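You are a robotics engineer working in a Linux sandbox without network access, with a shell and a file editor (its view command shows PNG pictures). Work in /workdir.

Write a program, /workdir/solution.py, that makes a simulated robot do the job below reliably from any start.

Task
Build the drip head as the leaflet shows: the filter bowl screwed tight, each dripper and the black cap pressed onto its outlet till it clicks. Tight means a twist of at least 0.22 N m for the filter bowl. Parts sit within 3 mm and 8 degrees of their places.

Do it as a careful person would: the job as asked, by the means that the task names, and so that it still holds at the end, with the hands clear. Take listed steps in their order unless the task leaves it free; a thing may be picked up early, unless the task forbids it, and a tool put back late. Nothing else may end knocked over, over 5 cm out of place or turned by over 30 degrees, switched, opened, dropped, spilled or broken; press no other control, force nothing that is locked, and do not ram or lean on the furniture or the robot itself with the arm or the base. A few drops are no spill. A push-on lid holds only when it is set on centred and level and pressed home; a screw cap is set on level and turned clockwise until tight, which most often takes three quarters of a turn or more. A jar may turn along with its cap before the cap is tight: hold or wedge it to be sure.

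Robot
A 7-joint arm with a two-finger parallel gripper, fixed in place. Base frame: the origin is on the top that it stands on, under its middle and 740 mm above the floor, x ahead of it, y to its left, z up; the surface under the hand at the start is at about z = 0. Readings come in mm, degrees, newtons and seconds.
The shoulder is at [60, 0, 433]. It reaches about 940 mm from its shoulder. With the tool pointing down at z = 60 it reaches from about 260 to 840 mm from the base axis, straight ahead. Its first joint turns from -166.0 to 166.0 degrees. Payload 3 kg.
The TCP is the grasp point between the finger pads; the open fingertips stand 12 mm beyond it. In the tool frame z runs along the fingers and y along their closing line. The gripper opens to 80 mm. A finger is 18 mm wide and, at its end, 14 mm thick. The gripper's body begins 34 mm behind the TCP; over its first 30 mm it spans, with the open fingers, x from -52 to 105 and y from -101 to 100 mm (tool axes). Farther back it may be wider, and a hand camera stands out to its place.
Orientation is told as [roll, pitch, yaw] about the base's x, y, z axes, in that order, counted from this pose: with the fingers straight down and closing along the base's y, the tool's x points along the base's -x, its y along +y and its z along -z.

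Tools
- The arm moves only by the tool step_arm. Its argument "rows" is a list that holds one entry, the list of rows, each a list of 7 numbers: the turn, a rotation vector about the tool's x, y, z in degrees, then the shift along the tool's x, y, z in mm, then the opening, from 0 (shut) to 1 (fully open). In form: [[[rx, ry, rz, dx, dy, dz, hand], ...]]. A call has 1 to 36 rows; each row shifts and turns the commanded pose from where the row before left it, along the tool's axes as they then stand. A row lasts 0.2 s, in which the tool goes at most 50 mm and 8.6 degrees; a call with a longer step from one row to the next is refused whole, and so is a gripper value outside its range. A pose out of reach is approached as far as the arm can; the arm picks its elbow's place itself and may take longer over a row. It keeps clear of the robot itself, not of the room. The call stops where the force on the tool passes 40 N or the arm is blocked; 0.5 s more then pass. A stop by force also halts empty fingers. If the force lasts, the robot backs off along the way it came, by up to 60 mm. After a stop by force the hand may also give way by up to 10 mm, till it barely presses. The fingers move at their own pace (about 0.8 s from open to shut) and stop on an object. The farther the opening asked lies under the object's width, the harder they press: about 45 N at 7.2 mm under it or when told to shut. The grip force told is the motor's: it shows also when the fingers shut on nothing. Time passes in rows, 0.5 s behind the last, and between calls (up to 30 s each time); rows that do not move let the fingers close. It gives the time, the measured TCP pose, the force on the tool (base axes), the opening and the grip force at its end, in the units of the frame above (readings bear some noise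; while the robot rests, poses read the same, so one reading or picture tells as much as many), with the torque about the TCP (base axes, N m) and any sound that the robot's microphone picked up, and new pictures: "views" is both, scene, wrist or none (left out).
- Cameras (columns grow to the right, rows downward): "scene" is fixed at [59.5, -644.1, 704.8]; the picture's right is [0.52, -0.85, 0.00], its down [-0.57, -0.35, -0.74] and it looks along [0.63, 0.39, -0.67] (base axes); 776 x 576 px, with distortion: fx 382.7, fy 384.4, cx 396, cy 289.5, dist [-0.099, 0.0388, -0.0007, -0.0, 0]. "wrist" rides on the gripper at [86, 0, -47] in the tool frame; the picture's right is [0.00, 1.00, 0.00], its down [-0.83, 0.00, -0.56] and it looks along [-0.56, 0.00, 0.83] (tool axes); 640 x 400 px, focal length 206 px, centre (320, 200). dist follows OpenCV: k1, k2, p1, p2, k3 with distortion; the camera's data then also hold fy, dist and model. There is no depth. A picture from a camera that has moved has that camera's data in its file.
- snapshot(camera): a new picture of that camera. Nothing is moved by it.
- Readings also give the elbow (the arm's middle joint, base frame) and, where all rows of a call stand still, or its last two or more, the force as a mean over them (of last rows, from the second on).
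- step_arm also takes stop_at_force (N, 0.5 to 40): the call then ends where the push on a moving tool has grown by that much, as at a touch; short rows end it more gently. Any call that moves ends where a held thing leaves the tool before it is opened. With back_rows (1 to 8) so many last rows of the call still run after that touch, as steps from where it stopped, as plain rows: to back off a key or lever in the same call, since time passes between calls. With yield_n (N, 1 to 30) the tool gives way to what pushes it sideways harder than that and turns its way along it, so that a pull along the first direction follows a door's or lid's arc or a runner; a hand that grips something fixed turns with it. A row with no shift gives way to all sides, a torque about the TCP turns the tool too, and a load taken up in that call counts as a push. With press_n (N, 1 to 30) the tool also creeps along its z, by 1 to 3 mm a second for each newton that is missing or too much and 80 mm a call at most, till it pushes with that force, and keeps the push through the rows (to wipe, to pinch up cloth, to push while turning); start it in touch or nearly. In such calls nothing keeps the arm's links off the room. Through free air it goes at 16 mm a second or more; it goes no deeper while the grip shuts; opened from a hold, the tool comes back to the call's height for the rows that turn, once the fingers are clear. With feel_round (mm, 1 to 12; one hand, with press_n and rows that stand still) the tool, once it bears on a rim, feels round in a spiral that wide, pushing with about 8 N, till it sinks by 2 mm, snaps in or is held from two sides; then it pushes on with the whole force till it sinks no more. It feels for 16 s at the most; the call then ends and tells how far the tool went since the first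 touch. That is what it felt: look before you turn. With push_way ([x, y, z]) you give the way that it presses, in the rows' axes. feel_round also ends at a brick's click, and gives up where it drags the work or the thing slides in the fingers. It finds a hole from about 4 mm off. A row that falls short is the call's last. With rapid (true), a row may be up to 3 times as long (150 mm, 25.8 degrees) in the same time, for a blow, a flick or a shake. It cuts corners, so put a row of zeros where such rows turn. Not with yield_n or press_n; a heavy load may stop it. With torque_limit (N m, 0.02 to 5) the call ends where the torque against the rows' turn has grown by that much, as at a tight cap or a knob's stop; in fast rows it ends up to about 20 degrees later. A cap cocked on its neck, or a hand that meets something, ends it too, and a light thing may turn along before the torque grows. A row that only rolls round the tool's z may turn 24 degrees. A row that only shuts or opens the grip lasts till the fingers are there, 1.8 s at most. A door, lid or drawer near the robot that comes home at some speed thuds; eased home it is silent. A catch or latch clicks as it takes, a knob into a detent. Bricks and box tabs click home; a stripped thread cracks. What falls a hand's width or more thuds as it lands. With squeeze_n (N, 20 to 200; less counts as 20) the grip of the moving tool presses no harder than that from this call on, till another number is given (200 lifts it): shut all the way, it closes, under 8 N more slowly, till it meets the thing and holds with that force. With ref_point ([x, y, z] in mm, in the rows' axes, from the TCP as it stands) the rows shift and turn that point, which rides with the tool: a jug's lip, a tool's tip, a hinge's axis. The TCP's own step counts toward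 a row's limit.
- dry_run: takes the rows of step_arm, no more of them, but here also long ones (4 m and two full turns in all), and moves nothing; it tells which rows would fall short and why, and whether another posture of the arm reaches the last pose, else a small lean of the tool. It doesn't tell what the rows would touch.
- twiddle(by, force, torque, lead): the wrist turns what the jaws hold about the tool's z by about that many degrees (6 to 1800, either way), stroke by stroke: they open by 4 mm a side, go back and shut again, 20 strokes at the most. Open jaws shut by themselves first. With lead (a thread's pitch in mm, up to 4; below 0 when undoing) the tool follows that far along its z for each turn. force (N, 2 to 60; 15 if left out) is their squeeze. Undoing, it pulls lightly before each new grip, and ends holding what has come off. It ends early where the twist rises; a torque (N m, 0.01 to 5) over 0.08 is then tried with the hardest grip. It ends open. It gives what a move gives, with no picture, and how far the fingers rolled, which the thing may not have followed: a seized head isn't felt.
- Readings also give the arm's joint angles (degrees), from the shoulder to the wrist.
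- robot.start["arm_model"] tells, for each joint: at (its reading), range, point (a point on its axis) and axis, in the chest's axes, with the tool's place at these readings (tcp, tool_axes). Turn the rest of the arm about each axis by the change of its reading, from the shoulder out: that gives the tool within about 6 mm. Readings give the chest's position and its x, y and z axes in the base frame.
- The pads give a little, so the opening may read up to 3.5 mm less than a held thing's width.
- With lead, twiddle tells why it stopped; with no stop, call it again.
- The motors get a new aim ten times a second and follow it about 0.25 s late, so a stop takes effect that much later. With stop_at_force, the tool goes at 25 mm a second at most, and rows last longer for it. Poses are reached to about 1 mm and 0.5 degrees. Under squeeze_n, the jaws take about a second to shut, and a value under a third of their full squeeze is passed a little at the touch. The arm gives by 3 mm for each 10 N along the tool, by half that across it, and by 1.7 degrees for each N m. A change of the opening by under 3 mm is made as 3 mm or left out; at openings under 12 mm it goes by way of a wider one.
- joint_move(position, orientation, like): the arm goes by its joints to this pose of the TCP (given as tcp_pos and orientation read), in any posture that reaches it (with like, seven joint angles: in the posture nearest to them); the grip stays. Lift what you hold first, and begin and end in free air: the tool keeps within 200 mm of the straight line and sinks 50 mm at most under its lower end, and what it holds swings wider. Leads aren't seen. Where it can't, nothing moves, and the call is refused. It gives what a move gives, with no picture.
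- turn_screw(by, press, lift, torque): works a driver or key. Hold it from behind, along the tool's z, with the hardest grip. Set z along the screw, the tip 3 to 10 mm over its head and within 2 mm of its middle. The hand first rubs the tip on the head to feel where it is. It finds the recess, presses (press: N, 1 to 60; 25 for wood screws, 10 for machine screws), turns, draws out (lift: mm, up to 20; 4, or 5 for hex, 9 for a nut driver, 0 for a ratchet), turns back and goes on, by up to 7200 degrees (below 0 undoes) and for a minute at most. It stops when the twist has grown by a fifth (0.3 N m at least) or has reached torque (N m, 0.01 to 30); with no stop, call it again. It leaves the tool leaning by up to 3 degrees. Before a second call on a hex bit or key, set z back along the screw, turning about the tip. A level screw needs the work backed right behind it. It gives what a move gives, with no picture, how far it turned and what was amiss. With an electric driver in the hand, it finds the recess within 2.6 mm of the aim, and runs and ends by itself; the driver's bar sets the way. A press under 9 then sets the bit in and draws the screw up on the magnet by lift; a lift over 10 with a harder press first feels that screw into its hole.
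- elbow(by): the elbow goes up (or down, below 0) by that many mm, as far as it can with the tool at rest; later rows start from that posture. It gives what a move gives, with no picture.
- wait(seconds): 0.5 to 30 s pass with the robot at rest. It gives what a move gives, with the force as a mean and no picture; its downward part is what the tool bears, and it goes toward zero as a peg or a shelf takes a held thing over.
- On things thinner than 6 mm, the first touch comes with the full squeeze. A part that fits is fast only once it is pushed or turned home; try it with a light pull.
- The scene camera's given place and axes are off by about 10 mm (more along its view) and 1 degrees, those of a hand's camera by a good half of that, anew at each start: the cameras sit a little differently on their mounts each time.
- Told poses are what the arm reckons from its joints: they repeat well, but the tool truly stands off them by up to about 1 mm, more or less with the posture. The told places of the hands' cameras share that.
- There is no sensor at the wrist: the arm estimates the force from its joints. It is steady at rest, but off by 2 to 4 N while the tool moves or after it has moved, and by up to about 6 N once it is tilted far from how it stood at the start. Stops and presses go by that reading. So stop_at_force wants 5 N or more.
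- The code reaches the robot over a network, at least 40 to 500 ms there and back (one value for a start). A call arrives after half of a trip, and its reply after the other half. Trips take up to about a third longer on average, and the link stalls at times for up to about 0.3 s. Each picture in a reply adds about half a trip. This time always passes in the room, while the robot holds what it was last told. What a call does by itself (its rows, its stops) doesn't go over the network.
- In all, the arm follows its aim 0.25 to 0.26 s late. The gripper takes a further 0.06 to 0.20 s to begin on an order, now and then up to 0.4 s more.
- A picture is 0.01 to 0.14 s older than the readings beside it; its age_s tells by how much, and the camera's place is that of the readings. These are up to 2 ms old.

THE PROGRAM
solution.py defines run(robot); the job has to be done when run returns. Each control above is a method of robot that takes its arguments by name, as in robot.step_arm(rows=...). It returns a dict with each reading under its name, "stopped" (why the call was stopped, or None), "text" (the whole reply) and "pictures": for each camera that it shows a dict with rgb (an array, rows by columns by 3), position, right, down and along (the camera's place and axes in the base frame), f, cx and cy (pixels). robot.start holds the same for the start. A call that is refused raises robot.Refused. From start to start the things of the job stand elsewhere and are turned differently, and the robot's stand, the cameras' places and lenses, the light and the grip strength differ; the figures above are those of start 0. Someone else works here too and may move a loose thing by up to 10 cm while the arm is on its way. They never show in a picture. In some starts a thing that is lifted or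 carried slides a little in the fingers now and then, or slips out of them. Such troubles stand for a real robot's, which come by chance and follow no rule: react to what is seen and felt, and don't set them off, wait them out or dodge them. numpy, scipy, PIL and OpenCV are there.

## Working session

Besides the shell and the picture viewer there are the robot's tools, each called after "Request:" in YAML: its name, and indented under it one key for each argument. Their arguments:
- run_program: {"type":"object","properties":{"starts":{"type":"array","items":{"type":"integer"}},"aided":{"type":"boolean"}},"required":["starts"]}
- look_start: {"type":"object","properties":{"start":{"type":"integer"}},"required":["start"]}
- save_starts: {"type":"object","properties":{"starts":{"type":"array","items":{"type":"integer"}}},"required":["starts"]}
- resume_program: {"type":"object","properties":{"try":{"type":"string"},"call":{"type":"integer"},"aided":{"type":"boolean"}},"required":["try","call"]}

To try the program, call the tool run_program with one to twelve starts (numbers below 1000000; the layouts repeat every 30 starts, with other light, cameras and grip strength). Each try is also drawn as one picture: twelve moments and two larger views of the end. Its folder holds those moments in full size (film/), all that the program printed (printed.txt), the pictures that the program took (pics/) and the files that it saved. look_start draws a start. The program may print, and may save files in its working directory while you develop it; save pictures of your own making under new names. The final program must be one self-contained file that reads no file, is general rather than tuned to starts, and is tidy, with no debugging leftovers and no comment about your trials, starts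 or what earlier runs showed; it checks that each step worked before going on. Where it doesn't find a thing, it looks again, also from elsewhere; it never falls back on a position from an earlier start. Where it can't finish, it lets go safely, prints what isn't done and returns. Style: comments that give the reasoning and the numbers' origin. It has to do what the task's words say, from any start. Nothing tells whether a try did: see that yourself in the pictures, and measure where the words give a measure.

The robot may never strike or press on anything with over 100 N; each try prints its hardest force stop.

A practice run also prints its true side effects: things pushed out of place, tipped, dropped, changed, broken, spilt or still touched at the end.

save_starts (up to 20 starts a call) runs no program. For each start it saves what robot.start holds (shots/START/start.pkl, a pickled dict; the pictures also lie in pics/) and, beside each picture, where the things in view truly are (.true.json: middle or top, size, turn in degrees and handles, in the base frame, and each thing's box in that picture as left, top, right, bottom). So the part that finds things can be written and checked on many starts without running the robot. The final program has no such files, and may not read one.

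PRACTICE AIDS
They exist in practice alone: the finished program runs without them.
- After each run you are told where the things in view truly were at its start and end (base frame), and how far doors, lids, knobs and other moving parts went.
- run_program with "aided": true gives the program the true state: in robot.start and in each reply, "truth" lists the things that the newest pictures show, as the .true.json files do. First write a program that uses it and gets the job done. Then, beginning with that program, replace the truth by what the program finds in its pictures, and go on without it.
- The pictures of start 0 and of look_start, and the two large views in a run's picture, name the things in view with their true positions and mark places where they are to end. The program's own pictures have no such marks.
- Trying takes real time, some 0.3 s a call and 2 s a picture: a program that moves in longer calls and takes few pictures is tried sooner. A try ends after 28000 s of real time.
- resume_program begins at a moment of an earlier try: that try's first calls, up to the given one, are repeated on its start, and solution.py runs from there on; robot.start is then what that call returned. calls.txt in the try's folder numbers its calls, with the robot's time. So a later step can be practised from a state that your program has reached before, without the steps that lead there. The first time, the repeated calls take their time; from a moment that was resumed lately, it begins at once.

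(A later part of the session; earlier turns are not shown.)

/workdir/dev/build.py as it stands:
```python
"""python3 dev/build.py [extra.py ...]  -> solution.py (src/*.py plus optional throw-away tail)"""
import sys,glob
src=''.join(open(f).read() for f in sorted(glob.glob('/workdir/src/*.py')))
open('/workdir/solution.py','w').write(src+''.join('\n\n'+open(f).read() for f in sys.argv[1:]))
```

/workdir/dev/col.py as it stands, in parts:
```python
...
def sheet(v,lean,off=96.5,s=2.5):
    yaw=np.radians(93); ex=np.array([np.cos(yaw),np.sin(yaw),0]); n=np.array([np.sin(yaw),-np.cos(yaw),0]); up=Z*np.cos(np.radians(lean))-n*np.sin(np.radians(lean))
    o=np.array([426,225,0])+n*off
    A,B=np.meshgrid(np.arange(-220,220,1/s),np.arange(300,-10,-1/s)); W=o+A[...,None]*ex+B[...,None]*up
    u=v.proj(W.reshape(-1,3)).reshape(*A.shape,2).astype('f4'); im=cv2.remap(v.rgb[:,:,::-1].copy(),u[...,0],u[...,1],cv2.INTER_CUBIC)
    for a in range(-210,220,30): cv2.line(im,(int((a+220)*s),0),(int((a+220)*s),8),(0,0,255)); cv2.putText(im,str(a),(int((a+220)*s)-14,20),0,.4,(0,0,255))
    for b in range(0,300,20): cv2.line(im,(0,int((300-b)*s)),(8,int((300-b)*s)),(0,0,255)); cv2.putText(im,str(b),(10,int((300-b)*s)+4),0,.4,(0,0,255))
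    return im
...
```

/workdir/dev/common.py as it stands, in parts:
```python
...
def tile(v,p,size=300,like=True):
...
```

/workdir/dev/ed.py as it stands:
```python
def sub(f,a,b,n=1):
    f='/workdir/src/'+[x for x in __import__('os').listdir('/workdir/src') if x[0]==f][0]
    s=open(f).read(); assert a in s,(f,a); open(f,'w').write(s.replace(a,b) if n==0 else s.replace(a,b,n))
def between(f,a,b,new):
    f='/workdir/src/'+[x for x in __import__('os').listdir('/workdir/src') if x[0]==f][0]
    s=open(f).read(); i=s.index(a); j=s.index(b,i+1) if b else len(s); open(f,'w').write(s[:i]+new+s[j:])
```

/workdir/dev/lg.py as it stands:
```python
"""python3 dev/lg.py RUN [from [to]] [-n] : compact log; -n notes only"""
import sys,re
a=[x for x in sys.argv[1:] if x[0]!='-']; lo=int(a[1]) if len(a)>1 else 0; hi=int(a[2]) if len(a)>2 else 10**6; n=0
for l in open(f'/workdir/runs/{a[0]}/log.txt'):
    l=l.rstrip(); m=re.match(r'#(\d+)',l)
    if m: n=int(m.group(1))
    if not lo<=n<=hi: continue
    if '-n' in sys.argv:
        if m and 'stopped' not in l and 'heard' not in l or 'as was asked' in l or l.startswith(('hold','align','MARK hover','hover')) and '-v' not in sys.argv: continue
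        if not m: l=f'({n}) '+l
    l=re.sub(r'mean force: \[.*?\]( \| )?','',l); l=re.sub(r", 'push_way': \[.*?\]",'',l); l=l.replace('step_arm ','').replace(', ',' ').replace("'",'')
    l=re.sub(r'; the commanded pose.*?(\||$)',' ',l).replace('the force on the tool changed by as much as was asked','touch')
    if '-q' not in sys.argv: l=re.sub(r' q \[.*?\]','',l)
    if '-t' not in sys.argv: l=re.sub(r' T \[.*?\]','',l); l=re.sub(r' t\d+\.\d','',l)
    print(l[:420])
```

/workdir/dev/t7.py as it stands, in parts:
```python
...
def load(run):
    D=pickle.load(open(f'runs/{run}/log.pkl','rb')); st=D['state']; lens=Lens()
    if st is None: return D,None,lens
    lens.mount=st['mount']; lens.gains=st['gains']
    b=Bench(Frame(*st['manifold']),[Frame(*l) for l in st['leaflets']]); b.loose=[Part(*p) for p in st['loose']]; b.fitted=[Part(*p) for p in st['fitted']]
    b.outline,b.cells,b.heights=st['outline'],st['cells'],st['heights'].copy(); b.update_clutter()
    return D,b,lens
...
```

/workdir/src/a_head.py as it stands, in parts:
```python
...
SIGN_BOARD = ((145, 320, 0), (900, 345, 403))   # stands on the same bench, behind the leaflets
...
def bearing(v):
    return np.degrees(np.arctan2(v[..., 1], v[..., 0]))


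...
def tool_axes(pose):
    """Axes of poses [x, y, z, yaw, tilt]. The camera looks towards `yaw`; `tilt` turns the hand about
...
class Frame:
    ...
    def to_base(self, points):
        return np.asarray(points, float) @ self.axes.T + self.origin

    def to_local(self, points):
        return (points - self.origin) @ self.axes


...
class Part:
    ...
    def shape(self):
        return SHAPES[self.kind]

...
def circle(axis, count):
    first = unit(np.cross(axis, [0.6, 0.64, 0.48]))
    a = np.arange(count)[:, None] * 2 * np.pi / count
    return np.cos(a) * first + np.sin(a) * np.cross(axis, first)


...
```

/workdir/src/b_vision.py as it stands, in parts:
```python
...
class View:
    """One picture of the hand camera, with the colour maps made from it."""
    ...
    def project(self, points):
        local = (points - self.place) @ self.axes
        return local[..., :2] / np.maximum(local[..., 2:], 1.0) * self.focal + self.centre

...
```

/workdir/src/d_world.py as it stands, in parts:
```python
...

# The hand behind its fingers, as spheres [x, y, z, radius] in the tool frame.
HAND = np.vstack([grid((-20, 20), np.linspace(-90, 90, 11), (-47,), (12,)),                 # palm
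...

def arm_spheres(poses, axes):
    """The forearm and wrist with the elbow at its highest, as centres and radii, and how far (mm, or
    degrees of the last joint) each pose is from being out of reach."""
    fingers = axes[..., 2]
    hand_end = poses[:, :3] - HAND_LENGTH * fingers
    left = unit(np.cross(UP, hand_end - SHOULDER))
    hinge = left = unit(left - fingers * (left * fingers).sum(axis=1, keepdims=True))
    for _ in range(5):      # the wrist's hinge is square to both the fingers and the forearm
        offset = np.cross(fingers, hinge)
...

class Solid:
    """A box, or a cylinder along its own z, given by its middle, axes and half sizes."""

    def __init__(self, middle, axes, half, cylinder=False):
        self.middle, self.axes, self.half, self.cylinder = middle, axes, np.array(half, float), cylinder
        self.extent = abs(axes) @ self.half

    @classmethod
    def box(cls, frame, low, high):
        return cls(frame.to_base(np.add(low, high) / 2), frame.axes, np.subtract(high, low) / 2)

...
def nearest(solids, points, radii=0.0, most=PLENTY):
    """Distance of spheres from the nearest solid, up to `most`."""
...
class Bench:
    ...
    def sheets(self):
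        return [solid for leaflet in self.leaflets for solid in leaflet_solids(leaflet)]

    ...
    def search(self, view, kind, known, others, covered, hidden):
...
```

```bash
cd /workdir && python3 dev/lg.py 033_start8 222 231 -q | grep '^#' | sed 's/stops so far.*//; s/F \[[^]]*\]//' | cut -c1-150;  python3 dev/lg.py 033_start8 305 328 -q | grep '^#' | sed 's/stops so far.*//; s/F \[[^]]*\]//; s/out of reach.*//' | cut -c1-150; cat dev/t15.py; python3 - <<'EOF'
import pickle
s=pickle.load(open('/workdir/shots/0/start.pkl','rb'))
for j in s['arm_model']['joints'] if 'joints' in s['arm_model'] else [s['arm_model']]: print(j)
print({k:v for k,v in s['arm_model'].items() if k!='joints'})
EOF
```

```text
#222 snap 35
#223 1  [640.4 403.6 112.6] [-0.1 14.9 134.3]  gap 33.8 0.1 q [42 54 -6 86 -16 40 -83] 
#224 16  [692.9 347.1 61.4] [0.1 -34.0 110.2]  gap 33.8 0.1 q [6 68 24 75 18 43 -108] 
#225 snap 36
#226 3  [693.0 347.7 38.0] [-0.1 -33.8 109.8]  gap 33.8 0.1 q [6 72 23 72 18 42 -109] 
#227 6 {stop_at_force: 10.0} [693.4 348.9 17.7] [0.0 -33.8 110.3]  gap 33.8 0.1 q [7 75 23 69 17 43 -109] 
#228 1 {squeeze_n: 45.0} [693.3 348.8 17.6] [0.0 -33.8 110.3]  gap 19.1 27.8 q [7 75 23 69 17 43 -109] 
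#229 2  [693.4 348.7 37.2] [0.0 -33.8 110.3]  gap 19.1 28.2 q [7 72 22 72 19 43 -110] 
#230 24  [707.1 352.6 40.2] [-0.8 34.1 152.9]  gap 19.1 28.1 q [50 69 -24 81 -28 21 -85] the upper arm leant on something up to 30 N | 
#231 3  [706.4 352.4 79.4] [0.3 34.3 153.6]  gap 19.1 27.7 q [50 63 -24 85 -28 23 -86] the upper arm leant on something up to 10 N | 
#305 snap 48
#306 1  [608.6 31.2 113.6] [0.1 15.2 101.3]  gap 33.8 0.0 q [30 37 -23 125 -5 20 -85] 
#307 17  [620.1 -42.9 61.1] [0.0 -34.2 70.9]  gap 33.8 0.0 q [-32 48 23 116 48 24 -132] 
#308 snap 49
#309 3  [621.8 -42.9 38.8] [-0.1 -33.7 70.9]  gap 33.8 0.1 q [-32 51 23 114 48 22 -133] 
#310 6 {stop_at_force: 10.0} [622.4 -41.8 16.6] [0.0 -34.2 70.9]  gap 33.8 0.1 q [-32 55 23 112 47 22 -134] 
#311 1 {squeeze_n: 45.0} [622.4 -42.0 16.7] [0.0 -34.2 70.9]  gap 19.1 27.9 q [-32 55 23 112 47 21 -134] 
#312 2  [622.2 -41.9 36.6] [0.0 -34.2 70.9]  gap 19.1 28.5 q [-32 52 23 114 47 22 -133] 
#313 17  [621.1 -41.8 37.9] [-0.3 -6.2 11.4]  gap 19.1 28.1 q [16 49 -15 116 51 14 -54] 
#314 elbow  {by: 100} [621.4 -41.7 38.0] [-0.1 -5.8 11.4]  gap 19.1 27.6 q [11 48 -10 117 42 13 -48] 
#315 15  [620.3 -41.9 38.1] [0.2 22.0 -48.8]  gap 0.0 22.1 q [15 55 -24 101 46 54 10] 
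#316 3  [620.0 -41.1 78.5] [0.2 22.0 -48.7]  gap 0.0 21.5 q [16 49 -25 104 43 56 12] 
#317 1  [620.0 -41.2 78.4] [0.2 22.0 -48.7]  gap 20.0 0.1 q [16 49 -25 104 43 56 12] 
#318 17  [739.7 301.4 111.7] [-0.1 14.9 -45.9]  gap 20.0 0.0 q [33 68 -21 60 37 64 50] 
#319 snap 50
#320 1  [739.7 301.3 111.7] [-0.1 14.9 -45.9]  gap 34.0 0.0 q [33 68 -21 60 37 64 50] 
#321 14  [690.0 346.2 61.5] [0.1 49.9 -69.7]  gap 34.0 0.2 q [21 70 -3 68 63 64 49] 
#322 snap 51
#323 3  [689.8 345.2 37.5] [-0.4 50.2 -70.6]  gap 34.0 0.0 q [22 73 -4 65 64 64 48] 
#324 6 {stop_at_force: 10.0} [689.7 345.4 15.9] [0.1 50.2 -69.6]  gap 34.0 0.1 q [21 77 -4 61 64 64 48] 
#325 1 {squeeze_n: 45.0} [689.7 345.4 16.0] [0.1 50.2 -69.6]  gap 19.1 27.6 q [21 77 -4 61 64 64 48] 
#326 2  [690.1 345.4 36.0] [-0.1 50.0 -69.9]  gap 19.1 27.7 q [21 74 -4 64 64 64 48] 
#327 20  [668.1 350.8 39.5] [0.5 0.5 -70.0]  gap 19.1 28.0 q [53 68 -29 79 42 43 79] the upper arm leant on something up to 17 N | 
#328 3  [667.8 350.5 79.4] [-0.4 0.6 -70.0]  gap 19.1 27.8 q [54 63 -30 82 40 46 79] the upper arm leant on something up to 8 N | 
exec(open('/workdir/dev/common.py').read())
import re,inspect
M=pickle.load(open('/workdir/shots/0/start.pkl','rb'))['arm_model']
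def fk(q):
    P=np.array(M['point'])+[0,0,433]; A=np.array(M['axis']); T=np.array(M['tool_axes']); tcp=np.array(M['tcp'])+[0,0,433]
    for i in range(7):
        R=Rotation.from_rotvec(A[i]*(q[i]-M['at'][i]),degrees=True).as_matrix()
        P[i+1:]=(P[i+1:]-P[i])@R.T+P[i]; A[i+1:]=A[i+1:]@R.T; tcp=R@(tcp-P[i])+P[i]; T=T@R.T
    return P,A,tcp,T
def data(pat):
    Q=set()
    for f in glob.glob(f'/workdir/runs/{pat}/log.txt'):
        txt=open(f).read(); txt=re.sub(r'bowl foot.*?(MARK step3|TROUBLE|$)','',txt,flags=re.S)
        for m in re.finditer(r' q (\[.*?\])',txt): Q.add(tuple(2*np.round(np.array(eval(m.group(1)))/2)))
    Q=np.array(list(Q)); out=[]
    for q in Q:
        P,A,tcp,T=fk(q); near=bearing(tcp-SHOULDER)-q[6]; yaw=near+wrap(bearing(T[1])-90-near)
        out.append(([*tcp,yaw,np.degrees(np.arcsin(T[0][2]))],P[5],P[5]+82*A[5],P[3]))
    return (Q,*map(np.array,zip(*out)))
def posture(poses,lam):
    axes=tool_axes(poses); fingers=axes[:,None,:,2]; hand_end=poses[:,None,:3]-HAND_LENGTH*fingers
    left=unit(np.cross(UP,hand_end-SHOULDER)); left=unit(left-fingers*(left*fingers).sum(-1,keepdims=True))
    phi=np.radians(np.arange(-75,76,5.))[:,None]
    hinge=left*np.cos(phi)+np.cross(fingers,left)*np.sin(phi); offset=np.cross(fingers,hinge)
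    wrist=hand_end-WRIST_OFFSET*offset; span=np.linalg.norm(wrist-SHOULDER,axis=-1,keepdims=True); line=(wrist-SHOULDER)/span
    a=np.arccos(np.minimum((FOREARM**2+span**2-UPPER_ARM**2)/(2*FOREARM*span),1)); beta=a+0.2116
    up=unit(UP-line*line[...,2:]); side=np.cross(up,line)
    hl,hu,hs=((hinge*v).sum(-1,keepdims=True) for v in (line,up,side))
    c=hl/np.tan(beta)/np.hypot(hu,hs)       # cos(psi-atan2(hs,hu))
    base=np.arctan2(hs,hu); d=np.arccos(np.clip(c,-1,1)); p1,p2=base-d,base+d
    psi=np.where(abs(p1)<abs(p2),p1,p2)
    cost=psi**2+lam*phi**2+10*(abs(c)>1)
    i=cost[...,0].argmin(1); r=np.arange(len(i))
    out=up*np.cos(psi)+side*np.sin(psi); elbow=wrist-FOREARM*(line*np.cos(a)-out*np.sin(a))
    return wrist[r,i],(wrist+82*hinge)[r,i],elbow[r,i]
if __name__=='__main__':
    Q,poses,W,H,E=data(sys.argv[1]); print(len(Q))
    def rep(k,h,el):
        e=np.linalg.norm(h-H,axis=1); ee=np.linalg.norm(el-E,axis=1)
        print(k,[(lo,int(m.sum()),np.percentile(e[m],[50,95,100]).round().tolist()) for lo,hi in((-40,10),(10,20),(20,40),(40,180)) for m in [(Q[:,5]>=lo)&(Q[:,5]<hi)]],np.percentile(ee,[50,95]).round())
    c,r,s=arm_spheres(poses,tool_axes(poses)); rep('old',c[:,1],c[:,3])
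    for lam in (0.003,.02,.05,.1,.2,.5): rep(lam,*posture(poses,lam)[1:])
{'at': [50.15, 5.26, -0.14, 132.24, 0.02, 42.52, 49.98], 'range': [[-164.0, 164.0], [-99.0, 99.0], [-164.0, 164.0], [6.0, 174.0], [-164.0, 164.0], [-33.0, 179.0], [-209.0, 119.0]], 'point': [[60.0, 0.0, 0.0], [60.0, 0.0, 0.0], [78.6, 22.2, 314.7], [131.3, 85.2, 307.1], [337.2, 330.5, 79.8], [337.2, 330.5, 79.8], [393.7, 397.9, -27.2]], 'axis': [[0.0, 0.0, 1.0], [-0.7678, 0.6407, 0.0], [0.0587, 0.0704, 0.9958], [-0.7662, 0.6426, -0.0002], [0.4343, 0.5176, -0.7372], [-0.7661, 0.6427, 0.0], [-0.0002, -0.0002, -1.0]], 'slides': [False, False, False, False, False, False, False], 'tcp': [393.7, 397.9, -127.2], 'tool_axes': [[-1.0, -0.0003, 0.0002], [-0.0003, 1.0, -0.0002], [-0.0002, -0.0002, -1.0]]}
{'at': [50.15, 5.26, -0.14, 132.24, 0.02, 42.52, 49.98], 'range': [[-164.0, 164.0], [-99.0, 99.0], [-164.0, 164.0], [6.0, 174.0], [-164.0, 164.0], [-33.0, 179.0], [-209.0, 119.0]], 'point': [[60.0, 0.0, 0.0], [60.0, 0.0, 0.0], [78.6, 22.2, 314.7], [131.3, 85.2, 307.1], [337.2, 330.5, 79.8], [337.2, 330.5, 79.8], [393.7, 397.9, -27.2]], 'axis': [[0.0, 0.0, 1.0], [-0.7678, 0.6407, 0.0], [0.0587, 0.0704, 0.9958], [-0.7662, 0.6426, -0.0002], [0.4343, 0.5176, -0.7372], [-0.7661, 0.6427, 0.0], [-0.0002, -0.0002, -1.0]], 'slides': [False, False, False, False, False, False, False], 'tcp': [393.7, 397.9, -127.2], 'tool_axes': [[-1.0, -0.0003, 0.0002], [-0.0003, 1.0, -0.0002], [-0.0002, -0.0002, -1.0]]}
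```

```bash
cd /workdir && cp -r src /tmp/src_before_ik && cat > dev/kin.py <<'EOF'
# The arm's measures and limits, from start["arm_model"]. With all joints at zero it points straight up.
SHOULDER = np.array([60.0, 0.0, 433.0])
UPPER_ARM, FOREARM = np.array([82.5, 0.0, 316.0]), np.array([-82.5, 0.0, 384.0])
WRIST_OFFSET, HAND_LENGTH = 88.0, 207.0
JOINT_LIMITS = np.array([(-164, 164), (-99, 99), (-164, 164), (27, 174), (-164, 164), (-33, 179), (-209, 119)]).T


def turn(axis, angles):
    return Rotation.from_euler(axis, np.reshape(angles, (-1, 1)), degrees=True).as_matrix()


def link_frames(joints):
    """Origins and axes of upper arm, elbow, forearm, wrist and tool for rows of joint angles."""
    q = np.atleast_2d(joints).T
    upper = turn("z", q[0]) @ turn("y", q[1]) @ turn("z", q[2])
    elbow, lower = SHOULDER + upper @ UPPER_ARM, upper @ turn("y", q[3])
    wrist, forearm = elbow + lower @ FOREARM, lower @ turn("z", q[4])
    hand = forearm @ turn("y", q[5])
    tcp = wrist + hand @ [-WRIST_OFFSET, 0, HAND_LENGTH]
    return (elbow, upper), (elbow, lower), (wrist, forearm), (wrist, hand), (tcp, hand @ turn("z", q[6]))


def postures(poses, swivels):
    """For each swivel (degrees of the elbow to the left of its highest place) the joint angles that reach the
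    poses; NaN where none do. With the last joint fixed the others follow in closed form, so that one is scanned."""
    axes = tool_axes(poses)
    last = np.arange(JOINT_LIMITS[0, 6] + 8, JOINT_LIMITS[1, 6] - 7, 3.0)
    back = turn("z", last).transpose(0, 2, 1)
    # In the wrist's axes: the line from the shoulder to the wrist, and the way up.
    line = np.einsum("ni,nij->nj", poses[:, :3] - SHOULDER, axes) @ back + [WRIST_OFFSET, 0, -HAND_LENGTH]
    up, span = axes[:, 2] @ back, np.linalg.norm(line, axis=-1)
    a, b = np.linalg.norm(UPPER_ARM), np.linalg.norm(FOREARM)
    with np.errstate(invalid="ignore"):
        bend = np.arccos((span ** 2 - a ** 2 - b ** 2) / (2 * a * b)) + np.arcsin(UPPER_ARM[0] / a) - np.arcsin(FOREARM[0] / b)
        off_line = np.arccos((b ** 2 + span ** 2 - a ** 2) / (2 * b * span)) - np.arcsin(FOREARM[0] / b)
        spread = np.arccos(np.cos(off_line) * span / np.hypot(line[..., 0], line[..., 2]))
    flex = np.arctan2(-line[..., 0], line[..., 2]) + np.array([-spread, spread])
    forearm = np.stack([-np.sin(flex), 0 * flex, np.cos(flex)], axis=-1)
    roll = np.arctan2(-line[..., 1], -line[..., 0] * np.cos(flex) - line[..., 2] * np.sin(flex))
    left = np.cross(up, line)
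    swivel = np.degrees(np.arctan2(-(forearm * left).sum(axis=-1), -(forearm * np.cross(line, left)).sum(axis=-1) / span))
    outer = np.stack(np.broadcast_arrays(*np.degrees([bend + 0 * flex, -roll, flex]), last[:, None]), axis=-1)
    outer, swivel = outer.reshape(-1, len(poses), 4), swivel.reshape(-1, len(poses))
    strain = (outer[..., 1] / 5) ** 2 + 20 * (np.maximum(JOINT_LIMITS[0, 3:6] + 12 - outer[..., :3], 0) ** 2).sum(axis=-1)
    for wanted in swivels:
        costs = np.nan_to_num((swivel - wanted) ** 2 + strain, nan=np.inf)
        q = outer[costs.argmin(axis=0), np.arange(len(poses))]
        able = costs.min(axis=0) < 55 ** 2
        q[~able] = 0
        upper = axes @ (turn("y", q[:, 0]) @ turn("z", q[:, 1]) @ turn("y", q[:, 2]) @ turn("z", q[:, 3])).transpose(0, 2, 1)
        inner = [bearing(upper[..., 2]), np.degrees(np.arccos(np.clip(upper[:, 2, 2], -1, 1))), bearing(upper[:, 2] * [-1, 1, 1])]
        yield np.where(able[:, None], np.column_stack([*inner, q]), np.nan)
EOF
cat > /tmp/t.py <<'EOF'
exec(open('/workdir/dev/common.py').read()); exec(open('/workdir/dev/kin.py').read())
np.set_printoptions(suppress=True,precision=0,linewidth=150)
print(link_frames([50.15, 5.26, -0.14, 132.24, 0.02, 42.52, 49.98])[-1][0])
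P=np.array([[707,352,40,153,34],[693,349,17,110,-34],[690,345,16,-70,50],[840,0,60,0,0],[860,0,16,0,-20],[565,0,94,100,0],[700,0,16,0,-45],[700,0,16,135,50],[700,0,16,180,50]],float)
for sw,Q in zip((0,-30),postures(P,(0,-30))):
    for p,q in zip(P,Q):
        if np.isnan(q[0]): print(sw,p,'none'); continue
        F=link_frames(q); print(sw,p,q,F[0][0][0],round(abs(F[-1][0][0]-p[:3]).max(),3),round(abs(F[-1][1][0]-tool_axes(p)).max(),3))
t=time.time(); list(postures(np.tile(P,(100,1)),(0,-30,30))); print(time.time()-t)
import re
E=[]
for m in re.finditer(r' t[\d.]+ (\[.*?\]) .* q (\[.*?\])',open('/workdir/runs/033_start8/log.txt').read()): E.append(link_frames(eval(m.group(2)))[-1][0][0]-eval(m.group(1)))
print(np.mean(E,0).tolist(),np.std(E,0))
EOF
OMP_NUM_THREADS=1 python3 /tmp/t.py
```

```text
[[394. 398. 306.]]
0 [707. 352.  40. 153.  34.] [ 35.  66.  -5.  78. -55.  30. -72.] [328. 179. 487.] 0.0 0.0
0 [693. 349.  17. 110. -34.] [  21.   72.    3.   67.   44.   49. -120.] [363. 121. 451.] 0.0 0.0
0 [690. 345.  16. -70.  50.] [14. 77.  8. 62. 51. 59. 51.] [374.  90. 425.] 0.0 0.0
0 [840.   0.  60.   0.   0.] [ 0. 80.  0. 44.  0. 57.  0.] [386.   0. 409.] 0.0 0.0
0 [860.   0.  16.   0. -20.] [ 0. 80.  0. 57.  0. 23.  0.] [386.   0. 407.] 0.0 0.0
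0 [565.   0.  94. 100.   0.] [ -1.  33.   1. 132.  -1.  14. -99.] [302.  -3. 653.] 0.0 0.0
0 [700.   0.  16.   0. -45.] [   6.   58.   -6.   96.  177.   19. -171.] [370.  26. 531.] 0.0 0.0
0 [700.   0.  16. 135.  50.] [  10.   58.   -5.   99. -107.   35.  -27.] [368.  46. 530.] 0.0 0.0
0 [700.   0.  16. 180.  50.] [  3.  57.  -2. 100. 179.  27.   3.] [370.  11. 536.] 0.0 0.0
-30 [707. 352.  40. 153.  34.] [ 19.  68.  17.  76. -78.  42. -66.] [357. 129. 480.] 0.0 0.0
-30 [693. 349.  17. 110. -34.] [   3.   77.   29.   69.    8.   41. -105.] [382.  56. 434.] 0.0 0.0
-30 [690. 345.  16. -70.  50.] [ 0. 81. 30. 64. 25. 51. 60.] [383.  41. 411.] 0.0 0.0
-30 [840.   0.  60.   0.   0.] [-12.  83.  27.  42. -31.  60.   9.] [384. -29. 399.] 0.0 0.0
-30 [860.   0.  16.   0. -20.] [-17.  85.  29.  54. -49.  30.  21.] [378. -59. 387.] 0.0 0.0
-30 [565.   0.  94. 100.   0.] [-48.  46.  41. 127. -64.  32. -57.] [ 281. -164.  609.] 0.0 0.0
-30 [700.   0.  16.   0. -45.] [  -0.   58.   -0.   96.  180.   19. -180.] [371.  -0. 532.] 0.0 0.0
-30 [700.   0.  16. 135.  50.] [ -17.   62.   25.  101. -121.   54.  -36.] [370. -61. 516.] 0.0 0.0
-30 [700.   0.  16. 180.  50.] [  3.  57.  -2. 100. 179.  27.   3.] [370.  11. 536.] 0.0 0.0
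0.0466916561126709
[0.2505839505785375, 0.0991901341409727, 0.22065833581122724] [4. 5. 3.]
```

```bash
cd /workdir && cat > dev/e8.py <<'EOF'
def run(robot):
    np.set_printoptions(suppress=True,precision=1,linewidth=200)
    t=0; q0=np.array(robot.start['joint angles'])
    for p,sw in (([394,398,450,0,0],0),([650,100,450,0,0],0),([650,100,450,0,0],-30),([650,100,450,0,0],30),([650,100,450,170,10],0),([650,100,450,-90,45],0),([650,100,470,-90,45],0),([650,100,472,-90,45],0),([780,100,400,135,50],0),([860,100,400,0,-20],0),([930,100,400,0,-20],0),([600,-100,450,100,-34],0)):
        p=np.array(p,float); q=next(postures(p[None],(sw,)))[0]
        if np.isnan(q[0]): print('none'); continue
        try: o=robot.joint_move(position=list(p[:3]),orientation=[0.,p[4],p[3]],like=[float(x) for x in q])
        except robot.Refused as e: print(q,e); continue
        got=np.array(o['joint angles'])
        print(q.round(),(got-q).round(),np.array(o['tcp_pos'])-p[:3],o['orientation'],'dq',round(abs(q-q0).max()),'dt',round(o['clock']-t,1),o['stopped']); t=o['clock']; q0=got
    print(o['text'][-300:])
EOF
python3 dev/build.py dev/kin.py dev/e8.py
```

```text
(no output)
```

Request:
run_program:
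  starts: [0]
  aided: true

```text
start 0: the program ran to its end; ended at 45 s after 11 calls; force stops 0; side effects: none; picture: runs/034_start0/film.png
truly, at the start (base frame, mm): filter screen middle [728.0, 29.0, 31.0], turned -7.0 degrees; rubber gasket middle [788.0, -71.0, 12.0], turned 91.0 degrees; filter bowl middle [752.0, 288.0, 27.0], turned 120.0 degrees; blue dripper middle [720.0, 134.0, 10.0], turned 67.0 degrees; red dripper middle [679.0, 197.0, 10.0], turned -121.0 degrees; blanking cap middle [799.0, 381.0, 10.0], turned 111.0 degrees; yellow dripper middle [711.0, 443.0, 10.0], turned 57.0 degrees; red dripper middle [771.0, 77.0, 10.0], turned 82.0 degrees; green dripper middle [824.0, -137.0, 10.0], turned -51.0 degrees; leaflet middle [375.0, 699.0, 133.0], turned 91.0 degrees; leaflet middle [384.0, 80.0, 133.0], turned 75.0 degrees; ignition lead boot middle [178.0, 209.0, 7.0], turned 91.0 degrees; long axle sleeve middle [705.0, 487.0, 19.0], turned 91.0 degrees; ignition lead boot middle [180.0, 149.0, 7.0], turned 91.0 degrees
truly, at the end (base frame, mm): filter screen middle [728.0, 29.0, 31.0], turned -7.0 degrees; rubber gasket middle [788.0, -71.0, 12.0], turned 91.0 degrees; filter bowl middle [752.0, 288.0, 27.0], turned 120.0 degrees; blue dripper middle [720.0, 134.0, 10.0], turned 67.0 degrees; red dripper middle [679.0, 197.0, 10.0], turned -121.0 degrees; blanking cap middle [799.0, 381.0, 10.0], turned 111.0 degrees; yellow dripper middle [711.0, 443.0, 10.0], turned 57.0 degrees; red dripper middle [771.0, 77.0, 10.0], turned 82.0 degrees; green dripper middle [824.0, -137.0, 10.0], turned -51.0 degrees
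[-118.    6.  168.  122.   -1.   63.   51.] [ 13.   0. -13.   0.  -1.  -0.   1.] [ 0.2 -0.1  0. ] [0.2, 0.2, 0.1] dq 168 dt 5.3 None
[ 15.   8.  -6. 106.   1.  66.   9.] [-3. -0.  3. -0. -0.  0.  0.] [-0.3 -0.2  0.5] [0.1, 0.1, 0.0] dq 161 dt 5.6 None
[-57.  25.  76. 104. -26.  71.  27.] [ 2. -2. -3.  0.  2. -1. -2.] [-0.1  0.3  0. ] [-0.2, 0.0, 0.1] dq 79 dt 3.2 None
[ 77.  27. -78. 104.  28.  72.  -9.] [-1. -3.  3.  0. -3. -1.  2.] [-0.1 -0.1  0.1] [0.1, 0.0, 0.1] dq 152 dt 5.2 None
[ -14.    3.   25.  114.   -6.   53. -156.] [ 13.  -0. -13.   0.   1.  -0.  -1.] [-0.2  0.4  0.4] [-0.2, 10.0, 169.8] dq 149 dt 4.5 None
[-21.  10.  20. 110.  45.  70.  69.] [ 5. -0. -5. -0.  1.  1. -0.] [-0.2  0.1  0.2] [-0.2, 45.0, -90.2] dq 226 dt 6.4 None
[ -1.   8.  -2. 108.  48.  74.  69.] [-0. -0.  0.  0. -0. -0.  0.] [-0.6  0.3  0.8] [-0.1, 45.0, -90.0] dq 16 dt 1.7 None
[  1.   8.  -4. 108.  48.  74.  69.] [-3. -0.  3.  0. -0. -0.  0.] [-0.6  0.1 -0.3] [-0.1, 45.0, -90.1] dq 3 dt 1.1 None
[ 27.  25. -14.  99. -58.  44. -81.] [-1.  0.  1. -0. -0.  0.  0.] [ 0.4  0.4 -0.2] [0.0, 50.0, 135.0] dq 150 dt 4.5 None
[ 8. 40. -1. 71. -3. 49.  9.] [ 1.  0. -2. -0.  2. -0. -1.] [ 0.   0.1 -0.6] [0.2, -20.0, -0.1] dq 90 dt 3.1 None
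none
[ -38.   10.   19.  105.   26.   85. -126.] [ 5. -0. -5. -0.  1.  0. -0.] [-0.5 -0.4  0.4] [0.0, -34.0, 99.9] dq 134 dt 4.2 None
[0.0, -34.0, 99.9]
ft_force: [-0.3, 1.9, -2.2]
ft_torque: [0.15, 0.09, -0.17]
finger_gap: 80.0
grasp_force: 0.1
joint angles: [-33.3, 9.4, 13.6, 104.8, 27.0, 84.9, -126.5]
elbow: [180.0, -56.0, 732.0]
chest position: [-0.1, -0.2, 432.8]
chest axes: [[1.0, 0.0, 0.0], [0.0, 1.0, 0.0], [0.0, 0.0, 1.0]]
```

```bash
cd /workdir && cat > /tmp/e.py <<'EOF'
exec(open('/workdir/dev/ed.py').read())
k=open('/workdir/dev/kin.py').read()
head,funcs=k.split('\n\n\ndef turn(')
between('d','SHOULDER = ','PLENTY',head+'\n')
sub('d','# The hand behind its fingers','''# Upper arm, elbow, forearm and wrist as spheres [x, y, z, radius] in the frames that link_frames gives.
LINKS = [np.array(link, float) for link in (
    [(-82, 0, -170, 58), (-82, 0, -115, 58), (-70, 0, -60, 56), (-35, 45, -35, 54), (0, 20, 0, 57), (0, 62, 0, 56)],
    [(0, -20, 0, 57), (0, -62, 0, 56), (-40, -45, 35, 54), (-82, 0, 70, 57), (-82, 0, 115, 57)],
    [(0, 0, -220, 57), (0, 45, -180, 48), (0, 82, -130, 33), (0, 88, -90, 33), (0, 92, -50, 35), (0, 82, 0, 52)],
    [(0, 38, 0, 53), (0, 0, 0, 52), (-45, 0, 0, 48)])]

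# The hand behind its fingers''')
between('d','def arm_spheres','class Solid','def turn('+funcs+'\n\n')
sub('d','''    strain = (outer[..., 1] / 5) ** 2 + 20 * (np.maximum(JOINT_LIMITS[0, 3:6] + 12 - outer[..., :3], 0) ** 2).sum(axis=-1)
''','''    strain = (outer[..., 1] / 5) ** 2 + 20 * np.minimum(slack(outer) - 12, 0) ** 2
''')
sub('d','(27, 174), (-164, 164)','(27, 174), (-135, 135)')
sub('d','def postures(','''def slack(joints):
    """Degrees to the nearest limit of these joints, which are the arm's last."""
    low, high = JOINT_LIMITS[:, -joints.shape[-1]:]
    return np.minimum(joints - low, high - joints).min(axis=-1)


def postures(''')
sub('d','''        inner = [bearing(upper[..., 2]), np.degrees(np.arccos(np.clip(upper[:, 2, 2], -1, 1))), bearing(upper[:, 2] * [-1, 1, 1])]
''','''        sign = np.where(upper[:, 2, :1] > 0, -1, 1)     # the upper arm leans back rather than turning right round
        inner = [bearing(sign * upper[..., 2]), sign[:, 0] * np.degrees(np.arccos(np.clip(upper[:, 2, 2], -1, 1))),
                 bearing(sign * upper[:, 2] * [-1, 1, 1])]
''')
EOF
python3 /tmp/e.py; cat > dev/t19.py <<'EOF'
"""model clearance of the arm at logged postures vs. reported leaning"""
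exec(open('/workdir/dev/load.py').read())
import re
for f in sorted(glob.glob(f'/workdir/runs/{sys.argv[1]}/log.txt')):
    r=f.split('/')[3]
    try: D,st,b,lens=load(r)
    except Exception: continue
    worst=[99,99]
    for l in open(f):
        m=re.search(r' q (\[.*?\])',l)
        if not m: continue
        F=link_frames(eval(m.group(1))); C=np.vstack([o+L[:,:3]@a[0].T for (o,a),L in zip(F,LINKS)]); R=np.concatenate([L[:,3] for L in LINKS])
        d=[nearest(S,C,R,99.) for S in ([Solid.box(b.manifold,*SIGN_BOARD)],b.sheets())]
        if 'leant' in l or 'blocked' in l: print(r,l.split()[0],re.search(r'the (\w+ \w+) leant|blocked',l).group(0),[(int(x.argmin()),round(x.min())) for x in d],b.manifold.to_local(C[d[0].argmin()]).round())
        else: worst=np.minimum(worst,[x.min() for x in d])
    print(r,'least without contact',np.round(worst),'shoulder',b.manifold.to_local(SHOULDER).round())
EOF
OMP_NUM_THREADS=1 python3 dev/t19.py '03[0-3]*'
```

```text
030_start2 #45 the upper arm leant [(5, 8), (0, 99)] [118. 270. 434.]
030_start2 #49 the upper arm leant [(5, 9), (0, 99)] [114. 269. 428.]
030_start2 least without contact [11. 90.] shoulder [ -9. 578. 432.]
030_start7 least without contact [93. 99.] shoulder [-26. 510. 433.]
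030_start8 least without contact [99. 99.] shoulder [-131.  487.  433.]
032_start2 least without contact [73. 53.] shoulder [ -9. 578. 432.]
032_start3 least without contact [99. 78.] shoulder [-10. 505. 433.]
032_start4 least without contact [99. 99.] shoulder [-69. 448. 433.]Traceback (most recent call last):
  File "/workdir/dev/t19.py", line 14, in <module>
    if 'leant' in l or 'blocked' in l: print(r,l.split()[0],re.search(r'the (\w+ \w+) leant|blocked',l).group(0),[(int(x.argmin()),round(x.min())) for x in d],b.manifold.to_local(C[d[0].argmin()]).round())
                                                            ^^^^^^^^^^^^^^^^^^^^^^^^^^^^^^^^^^^^^^^^^^^^^^^^^
AttributeError: 'NoneType' object has no attribute 'group'
```

```bash
cd /workdir && sed -i "s/the (\\\\w+ \\\\w+) leant|blocked/\\\\w+ leant|blocked/" dev/t19.py && OMP_NUM_THREADS=1 python3 dev/t19.py '03[23]*[68]'; python3 - <<'EOF'
exec(open('/workdir/dev/load.py').read())
ims=[]
for r in ('033_start2','033_start8','032_start4','032_start6'):
    D,st,b,lens=load(r); s=r.split('start')[1]
    S=pickle.load(open(f'/workdir/shots/{s}/start.pkl','rb'))
    for pic in (S['pictures']['wrist'],D['log'][2]['pic']):
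        v=View(pic,80.,lens); im=np.ascontiguousarray(v.raw[...,::-1])
        for a,c in (((147,325,0),(147,325,403)),((147,325,403),(800,325,403)),((147,325,0),(800,325,0))):
            P=b.manifold.to_base(np.linspace(a,c,40))
            for q in v.project(P[(P-v.place)@v.axes[:,2]>20]): cv2.circle(im,tuple(np.int32(q)),2,(255,0,255),-1)
        ims.append(cv2.resize(im,None,fx=.6,fy=.6,interpolation=cv2.INTER_AREA))
sheet(ims,4)
EOF
```

```text
032_start6 #92 forearm leant [(13, 96), (16, -4)] [ 68. 216. 373.]
032_start6 #94 forearm leant [(0, 99), (16, -7)] [-17. 479. 538.]
032_start6 least without contact [71. -7.] shoulder [-62. 570. 433.]
032_start8 least without contact [87. 49.] shoulder [-130.  487.  433.]
033_start8 #230 arm leant [(5, -4), (16, 80)] [147. 305. 452.]
033_start8 #231 arm leant [(5, 29), (0, 99)] [144. 307. 487.]
033_start8 #327 arm leant [(5, -2), (0, 99)] [151. 312. 457.]
033_start8 #328 arm leant [(5, 26), (0, 99)] [150. 318. 485.]
033_start8 least without contact [-0. 48.] shoulder [-131.  487.  433.]
```

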